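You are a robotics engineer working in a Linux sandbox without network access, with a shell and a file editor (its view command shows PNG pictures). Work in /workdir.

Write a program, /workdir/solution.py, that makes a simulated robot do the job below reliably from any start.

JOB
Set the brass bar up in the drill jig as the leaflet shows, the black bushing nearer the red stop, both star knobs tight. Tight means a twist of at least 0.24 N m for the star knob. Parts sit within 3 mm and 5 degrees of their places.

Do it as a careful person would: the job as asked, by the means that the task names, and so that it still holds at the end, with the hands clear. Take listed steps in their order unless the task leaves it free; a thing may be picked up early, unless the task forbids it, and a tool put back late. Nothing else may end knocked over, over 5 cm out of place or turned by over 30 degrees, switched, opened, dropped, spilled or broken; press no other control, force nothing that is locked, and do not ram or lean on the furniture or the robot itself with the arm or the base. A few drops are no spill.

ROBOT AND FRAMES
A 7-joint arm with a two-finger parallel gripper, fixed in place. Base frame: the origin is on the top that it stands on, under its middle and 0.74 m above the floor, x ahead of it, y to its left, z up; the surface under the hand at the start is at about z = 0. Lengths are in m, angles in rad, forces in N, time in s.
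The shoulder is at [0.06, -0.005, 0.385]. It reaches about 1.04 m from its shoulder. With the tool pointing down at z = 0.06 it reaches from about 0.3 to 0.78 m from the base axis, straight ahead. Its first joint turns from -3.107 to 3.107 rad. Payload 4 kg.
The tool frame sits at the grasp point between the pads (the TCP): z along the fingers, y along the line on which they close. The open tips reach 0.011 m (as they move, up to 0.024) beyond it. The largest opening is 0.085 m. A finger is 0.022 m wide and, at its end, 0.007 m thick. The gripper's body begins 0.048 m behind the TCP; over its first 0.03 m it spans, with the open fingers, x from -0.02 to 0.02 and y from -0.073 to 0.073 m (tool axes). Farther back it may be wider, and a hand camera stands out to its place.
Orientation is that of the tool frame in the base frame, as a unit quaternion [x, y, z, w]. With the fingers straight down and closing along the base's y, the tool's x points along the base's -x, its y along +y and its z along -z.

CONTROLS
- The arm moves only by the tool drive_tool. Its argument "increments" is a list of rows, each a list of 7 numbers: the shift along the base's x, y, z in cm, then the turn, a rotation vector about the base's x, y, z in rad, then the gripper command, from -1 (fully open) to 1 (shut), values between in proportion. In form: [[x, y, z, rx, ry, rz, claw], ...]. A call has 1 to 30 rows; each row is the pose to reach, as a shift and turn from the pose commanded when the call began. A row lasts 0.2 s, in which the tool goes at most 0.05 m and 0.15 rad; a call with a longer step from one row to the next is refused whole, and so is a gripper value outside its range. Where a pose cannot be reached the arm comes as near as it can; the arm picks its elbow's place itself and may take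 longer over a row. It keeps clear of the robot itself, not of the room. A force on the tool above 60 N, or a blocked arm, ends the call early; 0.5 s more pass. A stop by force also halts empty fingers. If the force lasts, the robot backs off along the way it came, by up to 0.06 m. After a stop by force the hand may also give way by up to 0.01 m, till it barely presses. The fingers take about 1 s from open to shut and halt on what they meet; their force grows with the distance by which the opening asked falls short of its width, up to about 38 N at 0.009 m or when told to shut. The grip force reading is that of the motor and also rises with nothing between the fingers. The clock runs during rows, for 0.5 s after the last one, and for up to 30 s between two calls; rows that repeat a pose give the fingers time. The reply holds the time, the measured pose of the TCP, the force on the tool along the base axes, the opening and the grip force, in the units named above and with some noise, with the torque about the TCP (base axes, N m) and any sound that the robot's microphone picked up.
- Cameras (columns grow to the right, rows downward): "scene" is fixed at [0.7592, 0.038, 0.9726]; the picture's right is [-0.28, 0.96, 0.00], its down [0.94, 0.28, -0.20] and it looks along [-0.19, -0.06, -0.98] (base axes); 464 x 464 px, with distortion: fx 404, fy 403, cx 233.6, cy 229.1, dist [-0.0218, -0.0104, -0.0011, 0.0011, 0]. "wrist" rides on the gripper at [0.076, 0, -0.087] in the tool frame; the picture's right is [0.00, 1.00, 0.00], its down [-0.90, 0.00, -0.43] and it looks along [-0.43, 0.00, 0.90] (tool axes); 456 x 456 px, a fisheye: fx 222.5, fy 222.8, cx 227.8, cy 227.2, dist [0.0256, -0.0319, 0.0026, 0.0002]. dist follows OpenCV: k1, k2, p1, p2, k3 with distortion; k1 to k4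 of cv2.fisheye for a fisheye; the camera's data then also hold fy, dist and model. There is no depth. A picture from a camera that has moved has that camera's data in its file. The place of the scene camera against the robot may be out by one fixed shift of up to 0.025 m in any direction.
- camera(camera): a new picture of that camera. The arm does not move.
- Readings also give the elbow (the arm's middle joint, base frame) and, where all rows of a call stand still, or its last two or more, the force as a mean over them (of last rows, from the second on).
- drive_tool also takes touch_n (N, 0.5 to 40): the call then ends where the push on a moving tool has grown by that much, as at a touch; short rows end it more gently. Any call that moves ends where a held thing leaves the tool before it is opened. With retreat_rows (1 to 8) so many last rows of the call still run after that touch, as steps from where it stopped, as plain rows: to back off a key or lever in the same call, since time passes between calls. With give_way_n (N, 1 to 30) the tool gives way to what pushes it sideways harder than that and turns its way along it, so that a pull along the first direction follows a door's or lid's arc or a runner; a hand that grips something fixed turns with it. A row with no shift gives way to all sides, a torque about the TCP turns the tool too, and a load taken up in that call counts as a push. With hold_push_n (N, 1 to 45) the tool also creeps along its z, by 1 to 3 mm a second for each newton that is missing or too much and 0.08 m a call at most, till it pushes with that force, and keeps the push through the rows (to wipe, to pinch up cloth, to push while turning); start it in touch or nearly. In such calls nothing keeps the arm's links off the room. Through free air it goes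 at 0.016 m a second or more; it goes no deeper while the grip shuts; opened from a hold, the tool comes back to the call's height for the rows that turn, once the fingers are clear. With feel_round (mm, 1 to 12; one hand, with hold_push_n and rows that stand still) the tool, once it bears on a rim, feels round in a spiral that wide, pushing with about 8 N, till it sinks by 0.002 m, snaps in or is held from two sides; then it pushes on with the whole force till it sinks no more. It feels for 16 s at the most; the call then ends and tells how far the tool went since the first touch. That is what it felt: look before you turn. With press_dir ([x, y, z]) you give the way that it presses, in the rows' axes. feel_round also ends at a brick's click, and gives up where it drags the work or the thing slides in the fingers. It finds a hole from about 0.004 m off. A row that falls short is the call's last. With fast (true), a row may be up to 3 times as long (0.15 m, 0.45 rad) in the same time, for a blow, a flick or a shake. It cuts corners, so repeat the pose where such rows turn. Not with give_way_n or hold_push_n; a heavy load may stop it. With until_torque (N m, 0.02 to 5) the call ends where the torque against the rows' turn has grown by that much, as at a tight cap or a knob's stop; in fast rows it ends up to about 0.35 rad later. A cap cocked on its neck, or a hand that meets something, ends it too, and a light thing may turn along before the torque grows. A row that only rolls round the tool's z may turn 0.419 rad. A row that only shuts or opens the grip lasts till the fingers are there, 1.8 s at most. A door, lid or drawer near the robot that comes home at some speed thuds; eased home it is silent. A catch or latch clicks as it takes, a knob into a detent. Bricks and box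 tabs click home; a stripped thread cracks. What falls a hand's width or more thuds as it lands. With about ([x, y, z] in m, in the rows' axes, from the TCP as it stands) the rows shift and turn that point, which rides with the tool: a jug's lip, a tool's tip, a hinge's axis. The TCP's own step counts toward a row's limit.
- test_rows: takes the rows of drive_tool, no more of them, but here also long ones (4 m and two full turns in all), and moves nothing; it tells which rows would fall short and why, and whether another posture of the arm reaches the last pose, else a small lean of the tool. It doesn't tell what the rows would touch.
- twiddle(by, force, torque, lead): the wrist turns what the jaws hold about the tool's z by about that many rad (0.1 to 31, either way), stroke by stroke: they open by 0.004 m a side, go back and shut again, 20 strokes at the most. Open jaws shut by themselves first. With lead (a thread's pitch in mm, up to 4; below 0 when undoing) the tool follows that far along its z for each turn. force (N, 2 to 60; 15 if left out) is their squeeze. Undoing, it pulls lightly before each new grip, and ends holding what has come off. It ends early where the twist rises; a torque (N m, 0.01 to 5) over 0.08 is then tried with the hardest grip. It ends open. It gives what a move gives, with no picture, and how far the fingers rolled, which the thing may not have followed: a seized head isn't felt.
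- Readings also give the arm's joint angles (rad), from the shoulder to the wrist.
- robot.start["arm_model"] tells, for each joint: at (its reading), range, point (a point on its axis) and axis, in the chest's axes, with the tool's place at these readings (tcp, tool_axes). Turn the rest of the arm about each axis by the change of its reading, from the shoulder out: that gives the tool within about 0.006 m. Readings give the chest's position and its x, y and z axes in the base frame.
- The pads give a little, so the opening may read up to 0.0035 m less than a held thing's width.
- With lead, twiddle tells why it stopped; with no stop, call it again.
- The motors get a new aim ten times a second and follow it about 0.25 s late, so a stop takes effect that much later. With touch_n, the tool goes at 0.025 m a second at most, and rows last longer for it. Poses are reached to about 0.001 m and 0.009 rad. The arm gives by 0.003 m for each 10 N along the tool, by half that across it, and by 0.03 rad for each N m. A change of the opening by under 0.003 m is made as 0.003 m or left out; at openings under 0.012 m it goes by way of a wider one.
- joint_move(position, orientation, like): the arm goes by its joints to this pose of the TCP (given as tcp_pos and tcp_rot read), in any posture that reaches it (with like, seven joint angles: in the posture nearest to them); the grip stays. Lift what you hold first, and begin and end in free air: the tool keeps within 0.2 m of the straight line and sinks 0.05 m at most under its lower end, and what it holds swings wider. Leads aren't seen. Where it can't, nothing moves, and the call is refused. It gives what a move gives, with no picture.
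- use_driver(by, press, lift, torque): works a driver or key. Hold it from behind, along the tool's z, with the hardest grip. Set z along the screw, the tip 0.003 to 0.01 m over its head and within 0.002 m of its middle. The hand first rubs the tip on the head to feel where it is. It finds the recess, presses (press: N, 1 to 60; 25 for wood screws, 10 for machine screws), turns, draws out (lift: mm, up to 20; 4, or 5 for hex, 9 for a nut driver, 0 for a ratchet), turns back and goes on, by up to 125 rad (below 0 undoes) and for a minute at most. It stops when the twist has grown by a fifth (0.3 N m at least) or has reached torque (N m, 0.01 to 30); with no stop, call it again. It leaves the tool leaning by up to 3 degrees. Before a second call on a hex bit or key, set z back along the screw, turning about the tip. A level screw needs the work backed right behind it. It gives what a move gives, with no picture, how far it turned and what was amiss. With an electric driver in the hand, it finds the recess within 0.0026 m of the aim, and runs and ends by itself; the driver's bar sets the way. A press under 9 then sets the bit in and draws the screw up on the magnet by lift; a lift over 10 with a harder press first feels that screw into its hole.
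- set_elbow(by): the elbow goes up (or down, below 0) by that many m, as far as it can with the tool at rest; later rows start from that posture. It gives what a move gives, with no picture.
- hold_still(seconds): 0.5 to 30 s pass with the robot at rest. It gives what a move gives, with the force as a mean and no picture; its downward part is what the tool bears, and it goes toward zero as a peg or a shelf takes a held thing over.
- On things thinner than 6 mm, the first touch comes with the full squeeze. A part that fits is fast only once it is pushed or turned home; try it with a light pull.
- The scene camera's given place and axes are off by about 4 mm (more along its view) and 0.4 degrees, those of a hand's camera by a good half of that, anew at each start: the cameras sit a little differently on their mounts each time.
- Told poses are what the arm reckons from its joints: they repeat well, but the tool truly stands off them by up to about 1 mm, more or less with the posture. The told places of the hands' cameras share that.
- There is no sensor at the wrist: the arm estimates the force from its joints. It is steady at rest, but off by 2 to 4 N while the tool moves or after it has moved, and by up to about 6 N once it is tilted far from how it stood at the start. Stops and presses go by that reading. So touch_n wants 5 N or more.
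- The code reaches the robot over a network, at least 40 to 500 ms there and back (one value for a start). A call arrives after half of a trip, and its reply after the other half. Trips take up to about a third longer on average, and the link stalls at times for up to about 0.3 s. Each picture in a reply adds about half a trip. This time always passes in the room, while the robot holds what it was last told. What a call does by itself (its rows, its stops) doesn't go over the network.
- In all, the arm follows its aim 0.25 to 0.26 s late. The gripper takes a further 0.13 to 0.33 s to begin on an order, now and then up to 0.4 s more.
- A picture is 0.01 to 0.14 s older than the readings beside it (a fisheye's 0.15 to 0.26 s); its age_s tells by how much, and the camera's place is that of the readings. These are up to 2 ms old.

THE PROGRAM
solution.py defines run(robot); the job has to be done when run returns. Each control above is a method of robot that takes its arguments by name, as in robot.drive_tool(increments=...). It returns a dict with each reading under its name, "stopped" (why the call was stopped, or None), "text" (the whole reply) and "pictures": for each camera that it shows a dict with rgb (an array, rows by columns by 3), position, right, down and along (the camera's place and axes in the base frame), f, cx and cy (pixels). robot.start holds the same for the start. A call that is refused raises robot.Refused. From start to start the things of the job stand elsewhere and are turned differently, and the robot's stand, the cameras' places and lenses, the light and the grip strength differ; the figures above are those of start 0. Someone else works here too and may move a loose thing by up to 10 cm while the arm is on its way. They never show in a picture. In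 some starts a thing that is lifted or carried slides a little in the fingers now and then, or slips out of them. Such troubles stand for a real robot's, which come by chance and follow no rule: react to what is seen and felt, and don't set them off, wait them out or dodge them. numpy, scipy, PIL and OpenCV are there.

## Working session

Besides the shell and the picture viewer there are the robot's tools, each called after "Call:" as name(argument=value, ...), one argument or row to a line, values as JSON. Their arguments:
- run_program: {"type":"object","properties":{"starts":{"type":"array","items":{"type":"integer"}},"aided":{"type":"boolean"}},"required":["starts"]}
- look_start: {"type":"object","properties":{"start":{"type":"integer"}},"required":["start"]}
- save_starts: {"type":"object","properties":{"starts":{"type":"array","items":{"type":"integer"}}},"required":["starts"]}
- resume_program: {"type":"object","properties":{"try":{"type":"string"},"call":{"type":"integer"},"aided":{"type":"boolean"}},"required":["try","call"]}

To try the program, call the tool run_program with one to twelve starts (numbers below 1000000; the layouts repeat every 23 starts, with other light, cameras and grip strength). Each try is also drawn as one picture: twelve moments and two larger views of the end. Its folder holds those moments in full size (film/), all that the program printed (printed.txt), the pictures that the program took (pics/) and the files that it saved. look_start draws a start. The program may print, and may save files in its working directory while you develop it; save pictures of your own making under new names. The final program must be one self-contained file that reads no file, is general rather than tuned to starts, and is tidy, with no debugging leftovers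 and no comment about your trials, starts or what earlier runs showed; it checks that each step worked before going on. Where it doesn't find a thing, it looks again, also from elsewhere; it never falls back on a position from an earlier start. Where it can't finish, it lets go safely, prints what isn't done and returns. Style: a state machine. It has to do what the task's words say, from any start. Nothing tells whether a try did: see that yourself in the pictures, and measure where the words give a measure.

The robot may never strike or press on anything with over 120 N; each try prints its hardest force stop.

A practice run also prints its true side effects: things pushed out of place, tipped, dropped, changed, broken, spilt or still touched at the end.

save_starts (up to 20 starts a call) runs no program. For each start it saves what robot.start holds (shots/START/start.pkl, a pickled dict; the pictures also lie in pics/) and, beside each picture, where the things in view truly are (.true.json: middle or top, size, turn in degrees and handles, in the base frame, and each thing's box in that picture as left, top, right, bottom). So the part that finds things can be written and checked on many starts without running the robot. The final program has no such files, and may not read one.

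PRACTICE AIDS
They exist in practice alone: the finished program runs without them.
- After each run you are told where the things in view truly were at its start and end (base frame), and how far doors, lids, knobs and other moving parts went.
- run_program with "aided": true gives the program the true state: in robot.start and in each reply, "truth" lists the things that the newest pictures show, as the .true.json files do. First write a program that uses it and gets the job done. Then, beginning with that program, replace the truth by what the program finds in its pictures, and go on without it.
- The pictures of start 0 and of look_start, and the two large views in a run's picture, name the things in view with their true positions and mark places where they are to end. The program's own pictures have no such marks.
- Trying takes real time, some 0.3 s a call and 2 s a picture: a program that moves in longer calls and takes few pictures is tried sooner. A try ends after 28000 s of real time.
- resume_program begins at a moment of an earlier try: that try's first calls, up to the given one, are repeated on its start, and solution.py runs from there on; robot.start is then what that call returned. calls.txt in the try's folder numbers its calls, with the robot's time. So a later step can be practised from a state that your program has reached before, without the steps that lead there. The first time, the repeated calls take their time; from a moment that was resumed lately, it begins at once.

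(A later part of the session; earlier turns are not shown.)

```bash
cd /workdir && wc -l src/*.py && cat src/00_head.py src/10_geometry.py src/20_things.py
```

```text
    6 src/00_head.py
  210 src/10_geometry.py
   82 src/20_things.py
  149 src/25_kinds.py
  197 src/30_vision.py
  140 src/35_finding.py
  256 src/40_arm.py
  188 src/50_plan.py
  233 src/60_job.py
 1461 total
"""Sets the brass bar up in the drill jig, in the order that the leaflet shows.

Things are found by laying their edges over the wrist camera's pictures. Grasps and paths are
checked against a model of the arm, the hand and what stands on the bench. Lengths are in m,
except where a shape is written down, which is in mm.
"""
from dataclasses import dataclass
from functools import cached_property
from itertools import product

import cv2
import numpy as np
from scipy.spatial.transform import Rotation

MM = 0.001
EX, EY, EZ = np.eye(3)


# ---------------------------------------------------------------- poses and shapes

def unit(v):
    return v / (np.linalg.norm(v, axis=-1, keepdims=True) + 1e-12)


def turn(vector):
    """Rotation matrix of a rotation vector."""
    return cv2.Rodrigues(np.asarray(vector, float))[0]


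def turn_vector(matrix):
    return Rotation.from_matrix(matrix).as_rotvec()


def pose(position=(0, 0, 0), rotation=None):
    result = np.eye(4)
    result[:3, 3] = position
    if rotation is not None:
        result[:3, :3] = rotation
    return result


def flat_pose(x, y, z, yaw):
    return pose((x, y, z), turn(yaw * EZ))


def inverse(p):
    return pose(-p[:3, :3].T @ p[:3, 3], p[:3, :3].T)


def apply(p, points):
    return np.asarray(points) @ p[:3, :3].T + p[:3, 3]


def shifted(p, by):
    return pose(p[:3, 3] + by, p[:3, :3])


def nudged(p, step):
    """The pose shifted by step[:3] and turned by step[3:] about its own origin."""
    return pose(p[:3, 3] + step[:3], turn(step[3:]) @ p[:3, :3])


def difference(a, b):
    """The step that nudges pose b into pose a."""
    return np.r_[a[:3, 3] - b[:3, 3], turn_vector(a[:3, :3] @ b[:3, :3].T)]


def angle_between(a, b):
    return np.arccos(np.clip(unit(a) @ unit(b), -1, 1))


def circle(count, phase=0.0):
    angles = phase + np.arange(count) * 2 * np.pi / count
    return np.c_[np.cos(angles), np.sin(angles), np.zeros(count)]


class Solids:
    """A set of convex solids, each given by its bounding planes (normal, offset)."""

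    def __init__(self, solids=()):
        self.solids = list(solids)
        self.planes = np.vstack(self.solids) if self.solids else np.zeros((0, 4))
        self.starts = np.cumsum([0] + [len(s) for s in self.solids[:-1]])

    def __add__(self, other):
        return Solids(self.solids + other.solids)

    def at(self, p):
        normals = self.planes[:, :3] @ p[:3, :3].T
        planes = np.c_[normals, self.planes[:, 3] + normals @ p[:3, 3]]
        return Solids(np.split(planes, self.starts[1:]))

    def grown(self, by):
        return Solids([solid + (0, 0, 0, by) for solid in self.solids])

    def distance(self, points):
        """Distance of each point from the nearest solid; below zero inside."""
        heights = self.planes[:, :3] @ points.T - self.planes[:, 3:]
        return np.maximum.reduceat(heights, self.starts).min(axis=0)

    def gap(self, points):
        """The least distance of any of the points."""
        low, high = points.min(axis=0), points.max(axis=0)
        normals, offsets = self.planes[:, :3], self.planes[:, 3]
        bounds = np.maximum.reduceat(np.minimum(normals * low, normals * high).sum(axis=1) - offsets,
                                     self.starts)
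        least = np.inf
        for i in bounds.argsort():
            if bounds[i] >= least:
                break
            solid = self.solids[i]
            least = min(least, (solid[:, :3] @ points.T - solid[:, 3:]).max(axis=0).min())
        return least

    def tops(self, points):
        """The height of the highest solid over or under each point, and 0 where there is none."""
        rise = self.planes[:, 2:3]
        reach = (self.planes[:, 3:] - self.planes[:, :2] @ points[:, :2].T) / np.where(rise, rise, 1e-9)
        top = np.minimum.reduceat(np.where(rise >= 0, reach, np.inf), self.starts)
        bottom = np.maximum.reduceat(np.where(rise < 0, reach, -1.0), self.starts)
        return np.where(top > bottom, top, 0).max(axis=0, initial=0)

    def hide(self, points, eye, slack=0.3 * MM):
        """Which points are hidden from the eye."""
        if not self.solids or not len(points):
            return np.zeros(len(points), bool)
        height = self.planes[:, :3] @ points.T - self.planes[:, 3:] + slack
        rate = self.planes[:, :3] @ (eye - points).T
        crossing = -height / np.where(np.abs(rate) < 1e-12, 1e-12, rate)
        enter = np.maximum.reduceat(np.where(rate < 0, crossing, 0.0), self.starts)
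        leave = np.minimum.reduceat(np.where(rate >= 0, crossing, 1.0), self.starts)
        return ((np.maximum(enter, 0) < np.minimum(leave, 1))).any(axis=0)


NO_SOLIDS = Solids()


class Shape:
    """A rigid thing: its solids, and points along the edges that a camera can see of it.

    Sizes are handed over in mm. Round pieces stand along the shape's z axis.
    """

    def __init__(self, spacing=2.0):
        self.spacing = spacing
        self.body = Solids()
        self.points = np.zeros((0, 3))
        self.tangents = np.zeros((0, 3))
        self.flanks = np.zeros((0, 5))      # a point of a cylinder's axis, its radius, the side
        self.hulls = []                     # the corners of each solid

    @cached_property
    def corners(self):
        return np.vstack(self.hulls)

    def _count(self, length):
        return max(1, int(length / self.spacing + 0.37))

    def _edges(self, points, tangents):
        self.points = np.vstack([self.points, points * MM])
        self.tangents = np.vstack([self.tangents, np.broadcast_to(tangents, points.shape)])

    def line(self, a, b):
        a, b = np.array(a, float), np.array(b, float)
        count = self._count(np.linalg.norm(b - a))
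        self._edges(a + np.outer((np.arange(count) + 0.5) / count, b - a), unit(b - a))
        return self

    def outline(self, corners):
        for a, b in zip(corners, np.roll(corners, -1, axis=0)):
            self.line(a, b)
        return self

    def ring(self, x, y, z, radius):
        spokes = circle(max(8, self._count(2 * np.pi * radius)))
        self._edges(spokes * radius + (x, y, z), np.cross(EZ, spokes))
        return self

    def prism(self, face, along, edges=True):
        """A convex face swept along a vector."""
        face, along = np.array(face, float), np.array(along, float)
        middle = face.mean(axis=0) + along / 2
        cap = unit(np.cross(face[1] - face[0], face[2] - face[1]))
        normals = np.vstack([unit(np.cross(np.roll(face, -1, axis=0) - face, along)), cap, cap])
        anchors = np.vstack([face, face[0], face[0] + along])
        normals *= np.sign(((anchors - middle) * normals).sum(axis=1))[:, None]
        self.body += Solids([np.c_[normals, (normals * anchors).sum(axis=1) * MM]])
        self.hulls.append(np.vstack([face, face + along]) * MM)
        if edges:
            self.outline(face).outline(face + along)
            for corner in face:
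                self.line(corner, corner + along)
        return self

    def box(self, x0, x1, y0, y1, z0, z1, edges=True):
        face = [(x0, y0, z0), (x1, y0, z0), (x1, y1, z0), (x0, y1, z0)]
        return self.prism(face, (0, 0, z1 - z0), edges)

    def cylinder(self, x, y, radius, z0, z1, edges=True):
        self.prism(circle(12) * radius + (x, y, z0), (0, 0, z1 - z0), edges=False)
        if edges:
            self.ring(x, y, z0, radius).ring(x, y, z1, radius)
            count = self._count(z1 - z0)
            rows = [(x * MM, y * MM, (z0 + (z1 - z0) * (i + 0.5) / count) * MM, radius * MM, side)
                    for i in range(count) for side in (-1, 1)]
            self.flanks = np.vstack([self.flanks, rows])
        return self

    def contour(self, eye):
        """Edge points and tangents for an eye given in the shape's frame, hidden ones too."""
        axis, radius, side = self.flanks[:, :3], self.flanks[:, 3:4], self.flanks[:, 4:]
        toward = (eye - axis) * (1, 1, 0)
        lean = np.minimum(radius / (np.linalg.norm(toward, axis=1, keepdims=True) + 1e-9), 1)
        out = lean * unit(toward) + side * np.sqrt(1 - lean ** 2) * np.cross(EZ, unit(toward))
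        return (np.vstack([self.points, axis + radius * out]),
                np.vstack([self.tangents, np.tile(EZ, (len(axis), 1))]))


# ---------------------------------------------------------------- the things on the bench
# The jig's frame lies on the bench top under the middle of the jig base; the red stop is at -x.

BOARD_TOP, BASE_TOP, DOWEL_TOP, POST_TOP, PLATE_TOP, STUD_TOP = 6, 26, 33, 65, 75, 84
BOARD = (-170, 430, -82, 168)
RACK = (378, 412, -41, 104, BOARD_TOP, 16)
PIN_SOCKET = (395, 83)


def jig_shape(spacing):
    shape = Shape(spacing).box(-88, 88, -54.9, 54.9, BOARD_TOP + 1, BASE_TOP - 0.3)
    shape.box(-80, -62.1, -13.7, 13.7, BASE_TOP, 59).ring(66.6, 0, BASE_TOP - 0.3, 5.2)
    for side in (-1, 1):
        shape.cylinder(0, 38 * side, 7.8, BASE_TOP, POST_TOP - 0.5)
        shape.cylinder(0, 38 * side, 3.8, POST_TOP, STUD_TOP - 1.8)
        for x in (-45, 45):
            shape.cylinder(x, 14 * side, 2.4, BASE_TOP, DOWEL_TOP)
    return shape


def board_shape(spacing):
    x0, x1, y0, y1 = BOARD
    shape = Shape(spacing).box(*BOARD, 0, BOARD_TOP, edges=False).box(*RACK)
    shape.outline([(x, y, BOARD_TOP) for x, y in ((x0, y0), (x1, y0), (x1, y1), (x0, y1))])
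    for x in (-35, 35):
        shape.box(x - 5, x + 5, 105, 145, BOARD_TOP, 21, edges=False)
    return shape


def leaflet_shape():
    """The leaflet leans on a rest. The space behind it is kept out of as well."""
    shape = Shape(12).prism([(-210, -99.9, 0), (-210, 97, 0), (-210, 50, 259)], (420, 0, 0), False)
    shape.box(-350, 500, 110, 600, 0, 260, edges=False)
    return shape.outline([(-210, -97, 5), (210, -97, 5), (210, 50, 259), (-210, 50, 259)])


def tub_shape():
    shape = Shape(10).box(-133.5, 133.5, -148.5, 148.5, 0, 99, edges=False)
    for side in (-1, 1):
        shape.line((133.5 * side, -125, 99), (133.5 * side, 125, 99))
        shape.line((-110, 148.5 * side, 99), (110, 148.5 * side, 99))
    return shape


def vee_shape():
    shape = Shape()
    for side in (-1, 1):
        half = [(0, 0), (21.9 * side, 0), (21.9 * side, 29.8), (16 * side, 29.8), (0, 13.8)]
        shape.prism([(-11.9, y, z) for y, z in half], (23.8, 0, 0), edges=False)
    profile = [(-21.9, 0), (21.9, 0), (21.9, 29.8), (16, 29.8), (0, 13.8), (-16, 29.8), (-21.9, 29.8)]
    for x in (-11.85, 11.85):
        shape.outline([(x, y, z) for y, z in profile])
    for y, z in profile:
        shape.line((-11.9, y, z), (11.9, y, z))
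    return shape


def plate_shape():
    shape = Shape(3).box(-28.85, 28.85, -51.9, 51.9, 0.2, 9.8)
    for z in (0.2, 9.8):
        for side in (-1, 1):
            shape.ring(15 * side, 0, z, 7.15).ring(0, 38 * side, z, 4.35)
    return shape


def bushing_shape(bore):
    return Shape(1.5).cylinder(0, 0, 6.7, 1, 10).cylinder(0, 0, 9.95, 10, 21.8).ring(0, 0, 21.8, bore)


def knob_shape():
    head = circle(6, np.pi / 6) * 17.45 + (0, 0, 14.8)
    return Shape().cylinder(0, 0, 9.2, 0, 14.8).prism(head, (0, 0, 10.4))


JIG, COARSE_JIG = jig_shape(2.5), jig_shape(8)
KIT_BOARD = board_shape(10)
LEAFLET, TUB = leaflet_shape(), tub_shape()
BENCH = Solids([np.array([[0.0, 0.0, 1.0, 0.0]])])
STAND = (Shape().box(-95, 122, -131, 218, 66, 102, False).cylinder(0, 0, 100, 0, 66, False)
         .cylinder(60, 0, 50, 100, 330, False).cylinder(-50, 180, 45, 100, 900, False).body)
```

```bash
cd /workdir && cat src/25_kinds.py src/30_vision.py
```

```text
def spins(count):
    return np.array([flat_pose(0, 0, 0, 2 * np.pi * i / count) for i in range(count)])


@dataclass
class Hold:
    """Two opposite faces or lines of a part that the pads can pinch. Sizes are in mm."""
    width: float
    middle: tuple           # of the touched patch, half way between the pads
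    half_size: tuple        # of that patch: across and along the part's z
    yaw: float = 0.0        # 0 closes along the part's y
    cost: float = 0.0
    deepest: float = 9      # how far the fingertips may reach past the middle


@dataclass(eq=False)
class Kind:
    """A sort of part. Its z axis points up when it is in its seat, or runs along the bar."""
    name: str
    colour: str
    shape: Shape
    symmetries: np.ndarray  # the turns that leave it looking the same
    holds: list
    leans: list             # the rotation vectors in degrees at which it can rest on a top

    @cached_property
    def middle(self):
        return (self.shape.corners.min(axis=0) + self.shape.corners.max(axis=0)) / 2

    @cached_property
    def radius(self):
        return np.linalg.norm(self.shape.corners - self.middle, axis=1).max()

    @cached_property
    def skin(self):
        """Some points that cover its outside."""
        return np.vstack([self.shape.corners, self.shape.points[::5]])

    @property
    def is_round(self):
        return len(self.symmetries) >= 24

    def resting(self, rotation):
        """Its pose with this rotation, lying on z = 0 with its middle over the origin."""
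        x, y, _ = rotation @ self.middle
        return pose((-x, -y, -(self.shape.corners @ rotation[2]).min()), rotation)

    @cached_property
    def rests(self):
        return [self.resting(turn(np.radians(lean))) for lean in self.leans]

    @cached_property
    def guesses(self):
        """For each rest, its poses at all the headings that look different."""
        count = 12 * int(self.radius / 0.011 + 1)
        guesses = []
        for rest in self.rests:
            turned = spins(count) @ rest
            period = next((i for i in range(1, count) if self.offset(turned[i], rest)[1] < 0.01), count)
            guesses.append(turned[:period])
        return guesses

    def nearest_twin(self, place, wanted):
        """Of the poses that look the same as the place, the one turned least from the wanted."""
        twins = place @ self.symmetries
        twin = twins[np.einsum("nij,ij->n", twins[:, :3, :3], wanted[:3, :3]).argmax()]
        if self.is_round:
            twin = twin @ flat_pose(0, 0, 0, difference(wanted, twin)[3:] @ twin[:3, 2])
        return twin

    def squared_up(self, place):
        """The same place, with a round part spun so that its y axis is level."""
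        if not self.is_round or abs(place[2, 2]) > 0.999:
            return place
        return place @ flat_pose(0, 0, 0, np.arctan2(place[2, 1], place[2, 0]))

    def offset(self, place, wanted):
        """How far its middle is from where it is wanted, and by what angle it is turned."""
        twin = self.nearest_twin(place, wanted)
        return (np.linalg.norm(apply(twin, self.middle) - apply(wanted, self.middle)),
                np.linalg.norm(difference(twin, wanted)[3:]))


def rod_symmetries(length):
    flip = pose((0, 0, length * MM), turn(np.pi * EY))
    return np.vstack([spins(24), spins(24) @ flip])


UPRIGHT, LYING, UPSIDE_DOWN = (0, 0, 0), (0, 90, 0), (0, 180, 0)
VEE = Kind("vee block", "grey", vee_shape(), spins(2),
           [Hold(44, (0, 0, 19), (10, 9)), Hold(24, (0, 0, 11), (20, 8), np.pi / 2, 0.3)],
           [UPRIGHT, LYING, (90, 0, 0), UPSIDE_DOWN])
PIN = Kind("stop pin", "grey", Shape(1.5).cylinder(0, 0, 4.9, 0.5, 55.5), rod_symmetries(56),
           [Hold(10, (0, 0, 46), (0, 8))], [UPRIGHT, LYING])
BAR = Kind("brass bar", "brass", Shape(2.5).cylinder(0, 0, 9.8, 0.2, 119.8), rod_symmetries(120),
           [Hold(20, (0, 0, 60), (0, 11)), Hold(20, (0, 0, 80), (0, 11), 0, 0.4)], [LYING])
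PLATE = Kind("bushing plate", "blue", plate_shape(), spins(2),
             [Hold(58, (0, 0, 5), (11, 5), np.pi / 2)], [UPRIGHT])
BLACK_BUSHING, GOLD_BUSHING = (
    Kind(f"{name} drill bushing", colour, bushing_shape(bore), spins(24),
         [Hold(20, (0, 0, 16), (0, 6))], [UPRIGHT, LYING, (0, 72, 0), UPSIDE_DOWN])
    for name, colour, bore in (("black", "grey", 3.05), ("gold", "brass", 3.45)))
KNOB = Kind("star knob", "grey", knob_shape(), spins(6),
            [Hold(32, (0, 0, 20), (0, 4.4), yaw, deepest=4.5) for yaw in (0, np.pi / 2)],
            [UPRIGHT, LYING, (90, 0, 0), (0, 63, 0), (63, 0, 0), UPSIDE_DOWN])


@dataclass(eq=False)
class Seat:
    """Where a part belongs in the jig's frame, and how far it goes down to get there."""
    name: str
    kind: Kind
    place: np.ndarray
    depth: float


def seat(name, kind, position, depth, lean=UPRIGHT):
    return Seat(name, kind, pose(np.array(position) * MM, turn(np.radians(lean))), depth * MM)


SEATS = [
    seat("vee block by the red stop", VEE, (-45, 0, BASE_TOP), DOWEL_TOP - BASE_TOP),
    seat("vee block by the pin", VEE, (45, 0, BASE_TOP), DOWEL_TOP - BASE_TOP),
    seat("stop pin", PIN, (66.6, 0, BASE_TOP - 14), 14),
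    seat("brass bar", BAR, (-60, 0, 54.1), 24, LYING),
    seat("bushing plate", PLATE, (0, 0, POST_TOP), STUD_TOP - POST_TOP),
    seat("black bushing", BLACK_BUSHING, (-15, 0, POST_TOP), 10),
    seat("gold bushing", GOLD_BUSHING, (15, 0, POST_TOP), 10),
    seat("first star knob", KNOB, (0, 38, PLATE_TOP), STUD_TOP - PLATE_TOP),
    seat("second star knob", KNOB, (0, -38, PLATE_TOP), STUD_TOP - PLATE_TOP),
]


@dataclass(eq=False)
class Part:
    kind: Kind
    place: np.ndarray       # in the base frame, as last seen
    merit: float = 0.0      # how well that suited the pictures
    seat: Seat = None

    @property
    def middle(self):
        return apply(self.place, self.kind.middle)

    @property
    def body(self):
        return self.kind.shape.body.at(self.place)


# ---------------------------------------------------------------- pictures

EDGE_BINS = 12


class View:
    """One picture of the wrist camera, with its lens and the place that it was taken from."""

    FIELD = 0.93        # rad from the lens's axis, within which the picture is trusted

    def __init__(self, picture, correction, hand):
        axes = np.c_[picture["right"], picture["down"], picture["along"]]
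        self.told = pose(picture["position"], Rotation.from_matrix(axes).as_matrix())
        self.pose = self.told @ correction
        self.hand = hand
        self.focal = np.array([picture["f"], picture["fy"]])
        self.centre = np.array([picture["cx"], picture["cy"]])
        self.lens = np.array(picture["dist"][:4], float)
        self.image = cv2.GaussianBlur(np.asarray(picture["rgb"], np.float32), (0, 0), 0.6)

    @property
    def eye(self):
        return self.pose[:3, 3]

    @cached_property
    def hues(self):
        """For each pixel, the logarithms of red over green and of blue over green."""
        logs = np.log(self.image + 8)
        return logs[..., ::2] - logs[..., 1:2]

    def hues_at(self, points):
        pixels = np.clip(self.project(points) + 0.5, 0, min(self.image.shape[:2]) - 1).astype(int)
        return self.hues[pixels[:, 1], pixels[:, 0]]

    def project(self, points):
        local = (points - self.eye) @ self.pose[:3, :3]
        off_axis = np.hypot(local[..., 0], local[..., 1]) + 1e-12
        angle = np.arctan2(off_axis, local[..., 2])
        bent = angle * np.polyval([*self.lens[::-1], 1], np.minimum(angle, 1.2) ** 2)
        return local[..., :2] * (bent / off_axis)[..., None] * self.focal + self.centre

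    def rays(self, pixels):
        flat = (pixels - self.centre) / self.focal
        bent = np.linalg.norm(flat, axis=-1, keepdims=True) + 1e-12
        angle = np.minimum(bent, 1.2)
        for _ in range(3):
            angle = np.minimum(bent / np.polyval([*self.lens[::-1], 1], angle ** 2), 1.2)
        local = np.concatenate([flat / bent * np.sin(angle), np.cos(angle)], axis=-1)
        return local @ self.pose[:3, :3].T

    def slopes(self, points):
        """How each point's pixel moves with its place: points by 2 by 3."""
        pixels = self.project(points)
        return np.stack([self.project(points + 1e-5 * e) - pixels for e in np.eye(3)], -1) / 1e-5

    def sees(self, points, others=NO_SOLIDS):
        inside = unit(points - self.eye) @ self.pose[:3, 2] > np.cos(self.FIELD)
        return inside & ~self.hand.hide(points, self.eye) & ~others.hide(points, self.eye)

    def outline(self, shape, place, others=NO_SOLIDS):
        """The edge points of a shape at that place that this picture shows, with tangents."""
        eye = apply(inverse(place), self.eye)
        points, tangents = shape.contour(eye)
        facing = ~shape.body.hide(points, eye)
        points, tangents = apply(place, points[facing]), tangents[facing] @ place[:3, :3].T
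        seen = self.sees(points, others)
        return points[seen], tangents[seen]

    def nearest_edges(self, points, tangents, spread):
        """For each point, the offset in pixels of the likeliest edge across its tangent, how
        clear that edge is, and how the offset changes with the point's place."""
        pixels, slopes = self.project(points), self.slopes(points)
        along = np.einsum("nij,nj->ni", slopes, tangents)
        stretch = np.linalg.norm(along, axis=1) / np.linalg.norm(slopes, axis=(1, 2)) * 1.41
        along = unit(along)
        across = along[:, ::-1] * (-1, 1)
        offsets = np.arange(-2 * spread - 1.5, 2 * spread + 1.6, 0.5)
        line = pixels[:, None] + offsets[:, None] * across[:, None]
        profile = sum(cv2.remap(self.image, (line + side * along[:, None]).astype(np.float32),
                                None, cv2.INTER_CUBIC) for side in (-1, 0, 1)) / 3
        rise = np.linalg.norm(profile[:, 2:] - profile[:, :-2], axis=2)
        before, peak, after = rise[:, :-2], rise[:, 1:-1], rise[:, 2:]
        bend = np.minimum(before - 2 * peak + after, -1e-6)
        offset = offsets[2:-2] + np.clip(0.25 * (before - after) / bend, -0.5, 0.5)
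        contrast = peak / (profile[:, 2:-2].mean(axis=2) + 25)
        clarity = np.clip((contrast - 0.04) / 0.2, 0, 1) * (peak >= before) * (peak > after)
        merit = clarity * contrast ** 0.25 * np.exp(-0.5 * (offset / spread) ** 2)
        best = (np.arange(len(points)), merit.argmax(axis=1))
        return offset[best], clarity[best] * stretch, np.einsum("ni,nij->nj", across, slopes)

    @cached_property
    def edge_maps(self):
        """For each direction, how clearly an edge of that direction passes near each pixel."""
        dx, dy = (cv2.Sobel(self.image, -1, *order, scale=0.125) for order in ((1, 0), (0, 1)))
        level = self.image.mean(axis=2) + 25
        xx, xy, yy = ((a * b).sum(axis=2) / level ** 2 for a, b in ((dx, dx), (dx, dy), (dy, dy)))
        contrast = np.sqrt(xx + yy)
        crest = contrast / (cv2.dilate(contrast, np.ones((3, 3))) + 1e-6)
        clarity = np.clip((contrast - 0.03) / 0.12, 0, 1) * crest ** 2
        direction = 0.5 * np.arctan2(2 * xy, xx - yy) + np.pi / 2
        maps = [clarity * np.cos(direction - i * np.pi / EDGE_BINS) ** 12 for i in range(EDGE_BINS)]
        cross = cv2.getStructuringElement(cv2.MORPH_CROSS, (3, 3))
        return np.stack([cv2.dilate(255 * m, cross) for m in maps]).astype(np.uint8)

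    def edge_support(self, points, tangents, shifts):
        """For each shift of the points, the sum of the edge clarity under them."""
        pixels, slopes = self.project(points), self.slopes(points)
        along = np.einsum("nij,nj->ni", slopes, tangents)
        bins = np.rint(np.arctan2(along[:, 1], along[:, 0]) * EDGE_BINS / np.pi).astype(int)
        moved = (pixels[:, :, None] + slopes @ shifts.T + 0.5).astype(int)
        moved = np.clip(moved, 0, min(self.image.shape[:2]) - 1)
        found = self.edge_maps[bins[:, None] % EDGE_BINS, moved[:, 1], moved[:, 0]]
        return found.sum(axis=0) / 255


def firmness(spreads, axes=np.eye(3)):
    """The information matrix of six spreads: shifts along the axes and turns about them."""
    frame = np.kron(np.eye(2), axes)
    return frame @ np.diag(1 / np.square(spreads)) @ frame.T


FREE = firmness([0.02] * 3 + [0.5] * 3)
LEVEL = firmness([0.02, 0.02, 0.002, 0.002, 0.002, 0.5])
WIDE_FIT, CLOSE_FIT = (4, 3, 2, 2, 1.5, 1, 1, 1), (2, 1.5, 1, 1, 1)


def edge_equations(view, shape, place, others, spread):
    """Weighted offsets of a shape's edges in a view, their slopes, and the points."""
    points, tangents = view.outline(shape, place, others)
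    if not len(points):
        return np.zeros(0), np.zeros(0), np.zeros((0, 3)), points
    offsets, clarity, slopes = view.nearest_edges(points, tangents, spread)
    weights = clarity / (1 + (offsets / (0.7 * spread)) ** 2) ** 2 / spread ** 2
    return offsets, weights, slopes, points


def fit(shape, start, views, others=NO_SOLIDS, prior=FREE, spreads=CLOSE_FIT, anchor=None):
    """The place of a shape that suits the views best, and the share of its edges found there."""
    place, anchor = start, start if anchor is None else anchor
    for spread in spreads:
        matrix, pull, found = prior.copy(), prior @ difference(anchor, place), []
        for view in views:
            offsets, weights, slopes, points = edge_equations(view, shape, place, others, spread)
            rows = np.c_[slopes, np.cross(points - place[:3, 3], slopes)]
            matrix += rows.T @ (rows * weights[:, None])
            pull += rows.T @ (weights * offsets)
            found.extend(weights * spread ** 2)
        place = nudged(place, np.linalg.solve(matrix, pull))
    return place, sum(found) / (len(found) + 10)


def calibrate(shape, place, views):
    """The camera's true seat on its mount and the place of a shape that stands on the bench,
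    from views of that shape from several sides."""
    place = flat_pose(*place[:2, 3], 0, np.arctan2(place[1, 0], place[0, 0]))
    prior = np.diag(1 / np.square([0.02, 0.02, 0.0004, 0.002, 0.002, 0.1]
                                  + [0.002, 0.002, 0.004] + [0.005] * 3 + [0.0003] * 3 * len(views)))
    state = np.zeros(len(prior))        # the shape's place, the mount, each view's own shift
    for spread in (5, 4, *WIDE_FIT, 1, 1):
        matrix, pull = prior.copy(), -prior @ state
        for i, view in enumerate(views):
            own = slice(12 + 3 * i, 15 + 3 * i)
            view.pose = shifted(view.told @ nudged(np.eye(4), state[6:12]), state[own])
            offsets, weights, slopes, points = edge_equations(
                view, shape, nudged(place, state[:6]), NO_SOLIDS, spread)
            rows = np.zeros((len(points), len(state)))
            rows[:, :6] = np.c_[slopes, np.cross(points - place[:3, 3], slopes)]
            rows[:, 6:9] = -slopes @ view.pose[:3, :3]
            rows[:, 9:12] = -np.cross(points - view.eye, slopes) @ view.pose[:3, :3]
            rows[:, own] = -slopes
            matrix += rows.T @ (rows * weights[:, None])
            pull += rows.T @ (weights * offsets)
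        state += np.linalg.solve(matrix, pull)
    return nudged(np.eye(4), state[6:12]), nudged(place, state[:6])


def grid(reach, step, heights=(0,)):
    """Shifts on a level disc, at each of the heights."""
    ticks = np.arange(-int(reach / step), int(reach / step) + 1) * step
    shifts = np.stack(np.meshgrid(ticks, ticks, heights), axis=-1).reshape(-1, 3)
    return shifts[np.hypot(shifts[:, 0], shifts[:, 1]) <= reach + 1e-9]


def search(shape, places, shifts, views, others=NO_SOLIDS):
    """Each place at its best shift, with the share of edges found there, the best first."""
    results = []
    for place in places:
        support, count = np.zeros(len(shifts)), 10
        for view in views:
            points, tangents = view.outline(shape, place, others)
            every = slice(None, None, len(points) // 150 + 1)
            support += view.edge_support(points[every], tangents[every], shifts)
            count += len(points[every])
        results.append((shifted(place, shifts[support.argmax()]), support.max() / count))
    return sorted(results, key=lambda result: -result[1])
```

```bash
cd /workdir && cat src/35_finding.py src/40_arm.py
```

```text
# ---------------------------------------------------------------- finding things

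# Hues as they differ from the mat's. A pixel has the colour of the nearest entry.
PALETTE = [("mat", (0, 0)), ("wood", (0.13, -0.1)), ("wood", (0.26, -0.2)), ("wood", (0.36, -0.33)),
           ("grey", (0.115, 0.09)), ("blue", (-0.2, 0.1)), ("brass", (0.3, -0.62)), ("red", (0.8, 0.1))]
RED_STOP = np.array([-71, 0, 52]) * MM


def lattice(x0, x1, y0, y1, step):
    """Points on z = 0, rows by columns by 3."""
    x, y = np.meshgrid(np.arange(x0, x1 + 1e-6, step), np.arange(y0, y1 + 1e-6, step))
    return np.stack([x, y, 0 * x], axis=-1)


def red_spots(view):
    """The places of red patches that are of the stop's size if they are at its height."""
    red = (view.hues[..., 0] > 0.5) & (view.hues[..., 1] > -0.3)
    _, _, stats, centres = cv2.connectedComponentsWithStats(red.astype(np.uint8))
    for area, ray in zip(stats[1:, cv2.CC_STAT_AREA], view.rays(centres[1:])):
        distance = (RED_STOP[2] - view.eye[2]) / min(ray[2], -0.01)
        if ray[2] < -0.5 and 2e-4 < area * (distance / view.focal[0]) ** 2 < 3e-3:
            yield view.eye + distance * ray


def find_jig(views):
    """The jig's frame and the share of its own and the board's edges found there."""
    found = [(None, 0)]
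    for view in views:
        for spot in red_spots(view):
            places = pose(spot) @ spins(120) @ pose(-RED_STOP)
            for place, _ in search(COARSE_JIG, places, grid(0.014, 0.002), [view])[:2]:
                place, share = fit(JIG, place, views, prior=LEVEL, spreads=WIDE_FIT)
                _, board_share = fit(KIT_BOARD, place, views, JIG.body.at(place), LEVEL, (2, 2))
                found.append((place, min(share, board_share)))
    return max(found, key=lambda result: result[1])


def find_standing(shape, jig, zone, views, others):
    """The place and edge share of a large thing that stands in a zone of the jig's frame."""
    places = [jig @ flat_pose(x, y, 0, yaw) for x, y, _ in lattice(*zone, 0.04).reshape(-1, 3)
              for yaw in np.radians(np.arange(-15, 16, 3))]
    best = search(shape, places, grid(0.029, 0.003), views, others)[:6]
    return max((fit(shape, place, views, others, LEVEL, WIDE_FIT + (2,)) for place, _ in best),
               key=lambda result: result[1])


def mat_hue(jig, views, others):
    """The usual hue of the bench round the board."""
    points = lattice(-0.25, 0.45, -0.18, 0.2, 0.01).reshape(-1, 3)
    points = apply(jig, points[KIT_BOARD.body.distance(points) > 0.01])
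    return np.median(np.vstack([view.hues_at(points[view.sees(points, others)]) for view in views]),
                     axis=0)


class Finder:
    """Finds parts in a few views by their colour and their edges.

    The floor is what they can lie on, besides the bench; the screens are all that can hide them.
    """

    CELL = 0.004
    LEAST_MERIT = 0.17
    RESTING = firmness([0.01, 0.01, 0.003, 0.15, 0.15, 0.5])

    def __init__(self, views, mat, floor, screens):
        self.views, self.mat, self.floor, self.screens = views, mat, floor, screens

    def has_colour(self, view, points, colour):
        names, hues = zip(*PALETTE)
        distances = np.linalg.norm((view.hues_at(points) - self.mat)[:, None] - hues, axis=2)
        return (np.array(names) == colour)[distances.argmin(axis=1)]

    def overlap(self, kind, place, views):
        """How well the part's silhouette and the patch of its colour cover each other, 0 to 1."""
        middle, body = apply(place, kind.middle), kind.shape.body.at(place)
        both, either = 0, 20
        for view in views:
            facing = hand_pose(middle, view.eye - middle, view.pose[:3, 0])
            points = apply(facing, grid(kind.radius + 0.008, 0.002))
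            points = points[view.sees(points, self.screens)]
            inside = body.hide(2 * points - view.eye, view.eye, 0)
            coloured = self.has_colour(view, points, kind.colour)
            both += np.sum(inside & coloured)
            either += np.sum(inside | coloured)
        return both / either

    def refine(self, kind, start, views):
        place, share = fit(kind.shape, start, views, self.screens, self.RESTING, WIDE_FIT)
        self.dbg = (share, self.overlap(kind, place, views))
        return Part(kind, place, share * (0.25 + self.overlap(kind, place, views)))

    def identify(self, kinds, spot):
        """The part of one of these kinds that suits the views best near the spot."""
        views = sorted(self.views, key=lambda view: np.linalg.norm(view.eye - spot))
        near = spot + grid(0.01, 0.005)
        views = [view for view in views if view.sees(near + 0.008 * EZ, self.screens).mean() > 0.5][:3]
        ground = self.floor.tops(near)
        heights = np.unique([ground.min(), ground.mean(), ground.max()])
        found = []
        for kind in kinds:
            shifts, starts = grid(0.008 + kind.radius / 4, 0.002, heights), []
            for guesses in kind.guesses:
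                places = pose(spot * (1, 1, 0)) @ guesses
                starts += search(kind.shape, places, shifts, views, self.screens)[:2]
            starts.sort(key=lambda start: -start[1])
            found += [self.refine(kind, start, views) for start, _ in starts[:4]]
        return max(found, key=lambda part: part.merit)

    def spots(self, kind, points, seen):
        """The middles of patches of the kind's colour and size, the clearest first."""
        flat = points.reshape(-1, 3)
        votes = sum(mask & self.has_colour(view, flat, kind.colour)
                    for view, mask in zip(self.views, seen))
        share = (votes / np.maximum(sum(seen), 1.5)).reshape(points.shape[:2])
        size = max(0.004, kind.radius - 0.035) / self.CELL
        standing_out = cv2.GaussianBlur(share, (0, 0), size) - cv2.GaussianBlur(share, (0, 0), size + 6)
        peaks = standing_out >= np.maximum(cv2.dilate(standing_out, np.ones((7, 7))), 0.25 / size)
        return points[peaks][np.argsort(-standing_out[peaks])]

    def find_all(self, frame, zone):
        """The parts that lie in a zone, beside the jig."""
        points = apply(frame, lattice(*zone, self.CELL))
        flat = points.reshape(-1, 3)
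        flat[:, 2] = np.minimum(self.floor.tops(flat), 0.012) + 0.01
        seen = [view.sees(flat, self.screens.grown(0.003)) for view in self.views]
        parts = []
        for kinds in ([PLATE], [BAR], [VEE, KNOB, BLACK_BUSHING], [GOLD_BUSHING]):
            for spot in self.spots(kinds[0], points, seen):
                if any(part.body.gap(spot[None]) < 0.005 for part in parts):
                    continue
                part = self.identify(kinds, spot)
                self.tried.append(part)
                if part.merit > self.LEAST_MERIT:
                    parts.append(part)
                    self.screens += part.body
                    for view, mask in zip(self.views, seen):
                        mask &= ~part.body.grown(0.003).hide(flat, view.eye)
        return parts


# ---------------------------------------------------------------- the arm and the hand

FULL_OPENING = 0.085
CAMERA_MOUNT = pose((0.076, 0, -0.0866), np.array([[0, -0.9031, -0.4294],
                                                   [1, 0, 0],
                                                   [0, -0.4294, 0.9031]]))


def fingertip(opening):
    """How far the fingertips reach beyond the TCP; their links swing forward as they close."""
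    return np.sqrt(0.057 ** 2 - (opening / 2 - 0.006) ** 2) - 0.0328


def slab_points(outline, half_x, spacing):
    """Points along a (y, z) outline in mm, repeated across the width in x."""
    outline = np.array(outline, float)
    rim = np.vstack([np.linspace(a, b, int(np.linalg.norm(b - a) / spacing) + 2)[:-1]
                     for a, b in zip(outline, np.roll(outline, -1, axis=0))])
    across = np.linspace(-half_x, half_x, int(2 * half_x / spacing) + 2)
    return np.vstack([np.c_[np.full(len(rim), x), rim] for x in across])


def box_points(x0, x1, half_y, z0, z1):
    outline = [(-half_y, z0), (half_y, z0), (half_y, z1), (-half_y, z1)]
    return slab_points(outline, (x1 - x0) / 2, 16) + ((x0 + x1) / 2, 0, 0)


HAND_BODY = MM * np.vstack(
    [slab_points([(-20, -48), (20, -48), (43, -80), (43, -103), (-43, -103), (-43, -80)], 21, 15),
     box_points(-58, -33, 19, -126, -85),           # connector
     box_points(65, 90, 17, -122, -85),             # camera
     box_points(90, 103, 17, -118, -94),
     box_points(35, 85, 47, -178, -136)]            # vision module
    + [circle(12) * 39 + (0, 0, z) for z in range(-103, -260, -22)])


def finger_outlines(opening):
    """(y, z) outlines in mm and half widths of one finger's pad, backing and links."""
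    y, tip = opening / 2 / MM, fingertip(opening) / MM
    knuckle = np.interp(opening, (0, 0.05, FULL_OPENING), (-68, -80, -94))
    return [([(y, tip), (y + 7, tip), (y + 7, tip - 38), (y, tip - 38)], 11),
            ([(y + 7, tip - 6), (y + 13, tip - 10), (y + 14, tip - 38), (y + 7, tip - 38)], 8),
            ([(y + 2, tip - 38), (y + 15, tip - 37), (y + 34, tip - 45),
              (66 + y / 4, knuckle), (13, -85)], 18)]


def hand_points(opening):
    finger = np.vstack([slab_points(outline, half, 9) for outline, half in finger_outlines(opening)])
    return np.vstack([finger * MM, finger * (MM, -MM, MM), HAND_BODY])


def hand_solids(opening):
    """The fingers and the palm, slightly enlarged, as they stand in the wrist camera's way."""
    y, tip = opening / 2 / MM, fingertip(opening) / MM
    shape = Shape().box(-23, 23, -45, 45, -100, -46, edges=False)
    for side in (-1, 1):
        shape.box(-12, 12, *sorted((side * (y - 0.3), side * (y + 15))), tip - 40, tip + 1, False)
        shape.box(-21, 21, *sorted((side * (y - 0.3), side * (y + 38))), -100, tip - 36, False)
    return shape.body


def hand_pose(position, along, camera_side):
    """A tool pose from the fingers' direction and the side that the camera is to be on."""
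    z = unit(along)
    y = unit(np.cross(z, camera_side))
    return pose(position, np.c_[np.cross(y, z), y, z])


class Kinematics:
    """Forward and inverse kinematics from the arm's own description."""

    LOW = np.array([-2.85, -2.0, -2.85, 0.25, -2.85, -1.9, -2.87])
    HIGH = np.array([2.85, 2.0, 2.85, 2.46, 2.85, 1.9, 2.87])
    POSTURE_WEIGHT = np.array([0.05, 0.05, 1.0, 0.05, 0.5, 0.05, 0.02])

    def __init__(self, start):
        model = start["arm_model"]
        chest = pose(start["chest position"], np.array(start["chest axes"]).T)
        self.zero = np.array(model["at"])
        self.points = apply(chest, model["point"])
        self.axes = unit(np.array(model["axis"]) @ chest[:3, :3].T)
        self.tool = chest @ pose(model["tcp"], turn(turn_vector(np.array(model["tool_axes"]).T)))
        self.wrist = apply(inverse(self.tool), self.points[5])

    def forward(self, joints):
        """The tool's pose, and a point and the axis of each joint."""
        link, points, axes = np.eye(4), np.zeros((7, 3)), np.zeros((7, 3))
        for i, angle in enumerate(joints - self.zero):
            points[i], axes[i] = apply(link, self.points[i]), link[:3, :3] @ self.axes[i]
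            rotation = turn(self.axes[i] * angle)
            link = link @ pose(self.points[i] - rotation @ self.points[i], rotation)
        return link @ self.tool, points, axes

    def in_reach(self, target):
        wrist = target[..., :3, :3] @ self.wrist + target[..., :3, 3]
        stretch = np.linalg.norm(wrist - self.points[1], axis=-1)
        return (stretch > 0.255) & (stretch < 0.728)

    def solve(self, target, near=None):
        """Joint angles for a tool pose, elbow up or else close to the given ones; or None."""
        if not self.in_reach(target):
            return None
        if near is None:
            wrist = apply(target, self.wrist) - self.points[1]
            near = np.array([np.arctan2(wrist[1], wrist[0]), 0.7, 0, 1.6, 0, 0.8, 0])
            camera_side = self.forward(near)[0][:3, :3].T @ target[:3, 0]
            near[6] = -np.arctan2(camera_side[1], camera_side[0])
        joints = np.array(near)
        for _ in range(40):
            tool, points, axes = self.forward(joints)
            error = difference(target, tool) * (1, 1, 1, 0.3, 0.3, 0.3)
            jacobian = np.vstack([np.cross(axes, tool[:3, 3] - points).T, 0.3 * axes.T])
            beyond = np.clip(joints, self.LOW + 0.05, self.HIGH - 0.05) - joints
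            weight = 1e-5 * (self.POSTURE_WEIGHT + 50.0 * (beyond != 0))
            pull = 1e-5 * (self.POSTURE_WEIGHT * (near - joints) + 50.0 * beyond)
            step = np.linalg.solve(jacobian.T @ jacobian + np.diag(weight + 1e-5),
                                   jacobian.T @ error + pull)
            joints = joints + step * min(1.0, 0.4 / (np.abs(step).max() + 1e-9))
            if np.abs(step).max() < 0.01 and np.linalg.norm(error) < 0.001:
                inside = (joints > self.LOW).all() and (joints < self.HIGH).all()
                return joints if inside else None
        return None

    def link_points(self, joints):
        """The tool's pose, and points along the upper arm, the forearm and the wrist."""
        tool, points, _ = self.forward(joints)
        wrist = apply(tool, (0, 0, -0.25))
        return tool, np.vstack([np.linspace(points[2], points[3], 4),
                                np.linspace(points[3], points[5], 8), wrist])


class Trouble(Exception):
    """A step did not go as planned; the state machine decides what follows."""


class Arm:
    """The robot's controls, with its last readings and the pose last asked of it."""

    def __init__(self, robot):
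        self.robot = robot
        self.kinematics = Kinematics(robot.start)
        self.claw = -1.0
        self.read(robot.start)

    def read(self, reply, aim=None):
        self.pose = pose(reply["tcp_pos"], Rotation.from_quat(reply["tcp_rot"]).as_matrix())
        self.joints = np.array(reply["joint angles"])
        self.opening = reply["gripper_width"]
        self.force = np.array(reply.get("mean force", reply["wrist_force"]))
        self.stopped = reply["stopped"]
        self.reply = reply
        lost = aim is None or self.stopped or np.linalg.norm((aim - self.pose)[:3, 3]) > 0.008
        self.aim = self.pose if lost else aim

    def drive(self, steps, **options):
        rows = [[*(100 * step[:3]), *step[3:], self.claw] for step in steps]
        reply = self.robot.drive_tool(increments=np.array(rows).tolist(), **options)
        self.read(reply, nudged(self.aim, steps[-1]))

    def move(self, target, stride=0.02, **options):
        """A straight move. The stride is the length of a row."""
        step = difference(target, self.aim)
        count = max(np.linalg.norm(step[:3]) / stride, np.linalg.norm(step[3:]) / 0.1)
        count = min(int(count) + 1, 29)
        self.drive([step * min(1, (i + 1) / count) for i in range(count + 1)], **options)

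    def rest(self):
        self.read(self.robot.hold_still(seconds=0.5), self.aim)

    def set_opening(self, opening):
        self.claw = float(np.clip(1 - 2 * opening / FULL_OPENING, -1, 1))
        self.drive(np.zeros((3, 6)))

    def swing(self, joints, target=None):
        """A move by the joints, in two halves if the robot will not make it in one."""
        target = self.kinematics.forward(joints)[0] if target is None else target
        try:
            self.read(self.robot.joint_move(
                position=target[:3, 3].tolist(), like=joints.tolist(),
                orientation=Rotation.from_matrix(target[:3, :3]).as_quat().tolist()), target)
        except self.robot.Refused as refusal:
            if np.abs(joints - self.joints).max() < 0.3:
                raise Trouble(f"the arm refuses a move: {refusal}") from None
            self.swing((joints + self.joints) / 2)
            if not self.stopped:
                self.swing(joints, target)


class Room:
    """Clearances and routes for the arm among solids, for one opening and one held thing."""

    LINK_RADIUS = 0.06

    def __init__(self, kinematics, solids, opening, load=None):
        self.kinematics = kinematics
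        self.solids, self.all_solids = solids, solids + STAND
        self.points = hand_points(opening)
        if load is not None:
            self.points = np.vstack([self.points, load])

    def gap(self, tool):
        """The least distance between the hand and anything else."""
        return self.all_solids.gap(apply(tool, self.points))

    def arm_gap(self, joints):
        tool, links = self.kinematics.link_points(joints)
        return min(self.gap(tool), self.solids.gap(links) - self.LINK_RADIUS)

    def posture(self, tool, margin, near=None):
        """Joint angles that hold the tool there with this much room, or None."""
        if not self.kinematics.in_reach(tool) or self.gap(tool) < margin:
            return None
        joints = self.kinematics.solve(tool, near)
        return joints if joints is not None and self.arm_gap(joints) >= margin else None

    def is_free(self, a, b, margin):
        share, length = 0.0, np.abs(b - a) @ (0.9, 0.9, 0.6, 0.65, 0.35, 0.35, 0.12) + 1e-6
        while share < 1:
            gap = self.arm_gap(a + share * (b - a))
            if gap < margin:
                return False
            share += max(gap, 0.006) / length
        return True

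    def ways_out(self, joints):
        """Postures to pass on leaving or reaching the given one: raised, or drawn back."""
        tool = self.kinematics.forward(joints)[0]
        outward = unit(tool[:3, 3] * (1, 1, 0)) * np.sign(0.5 - np.linalg.norm(tool[:2, 3]))
        yield []
        for rise in (0.03, 0.07, 0.13, 0.22):
            for way in (EZ, -tool[:3, 2], EZ + 0.6 * outward):
                raised = self.kinematics.solve(shifted(tool, rise * way), joints)
                if raised is not None:
                    yield [raised]

    def route(self, start, goal):
        """A list of postures that leads from start to goal through free air, or None."""
        ends = [min(0.02, 0.7 * self.arm_gap(joints) - 0.001) for joints in (start, goal)]
        if self.is_free(start, goal, 0.02) or (
                np.abs(goal - start).max() < 0.5 and self.is_free(start, goal, min(ends))):
            return [goal]
        exits, entries = ([way for way in self.ways_out(joints)
                           if not way or self.is_free(joints, way[0], margin)]
                          for joints, margin in zip((start, goal), ends))
        pairs = sorted((i + j, i, j) for i in range(len(exits)) for j in range(len(entries)))
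        for detour in (False, True):
            for _, i, j in pairs:
                a, b = (exits[i] or [start])[0], (entries[j] or [goal])[0]
                stops = [a, b]
                if detour:
                    stops.insert(1, np.array([(a[0] + b[0]) / 2, 0.4, 0, 1.6, 0, 1.0, (a[6] + b[6]) / 2]))
                if all(self.is_free(p, q, 0.02) for p, q in zip(stops, stops[1:])):
                    return exits[i] + stops[1:-1] + entries[j] + [goal]
        return None
```

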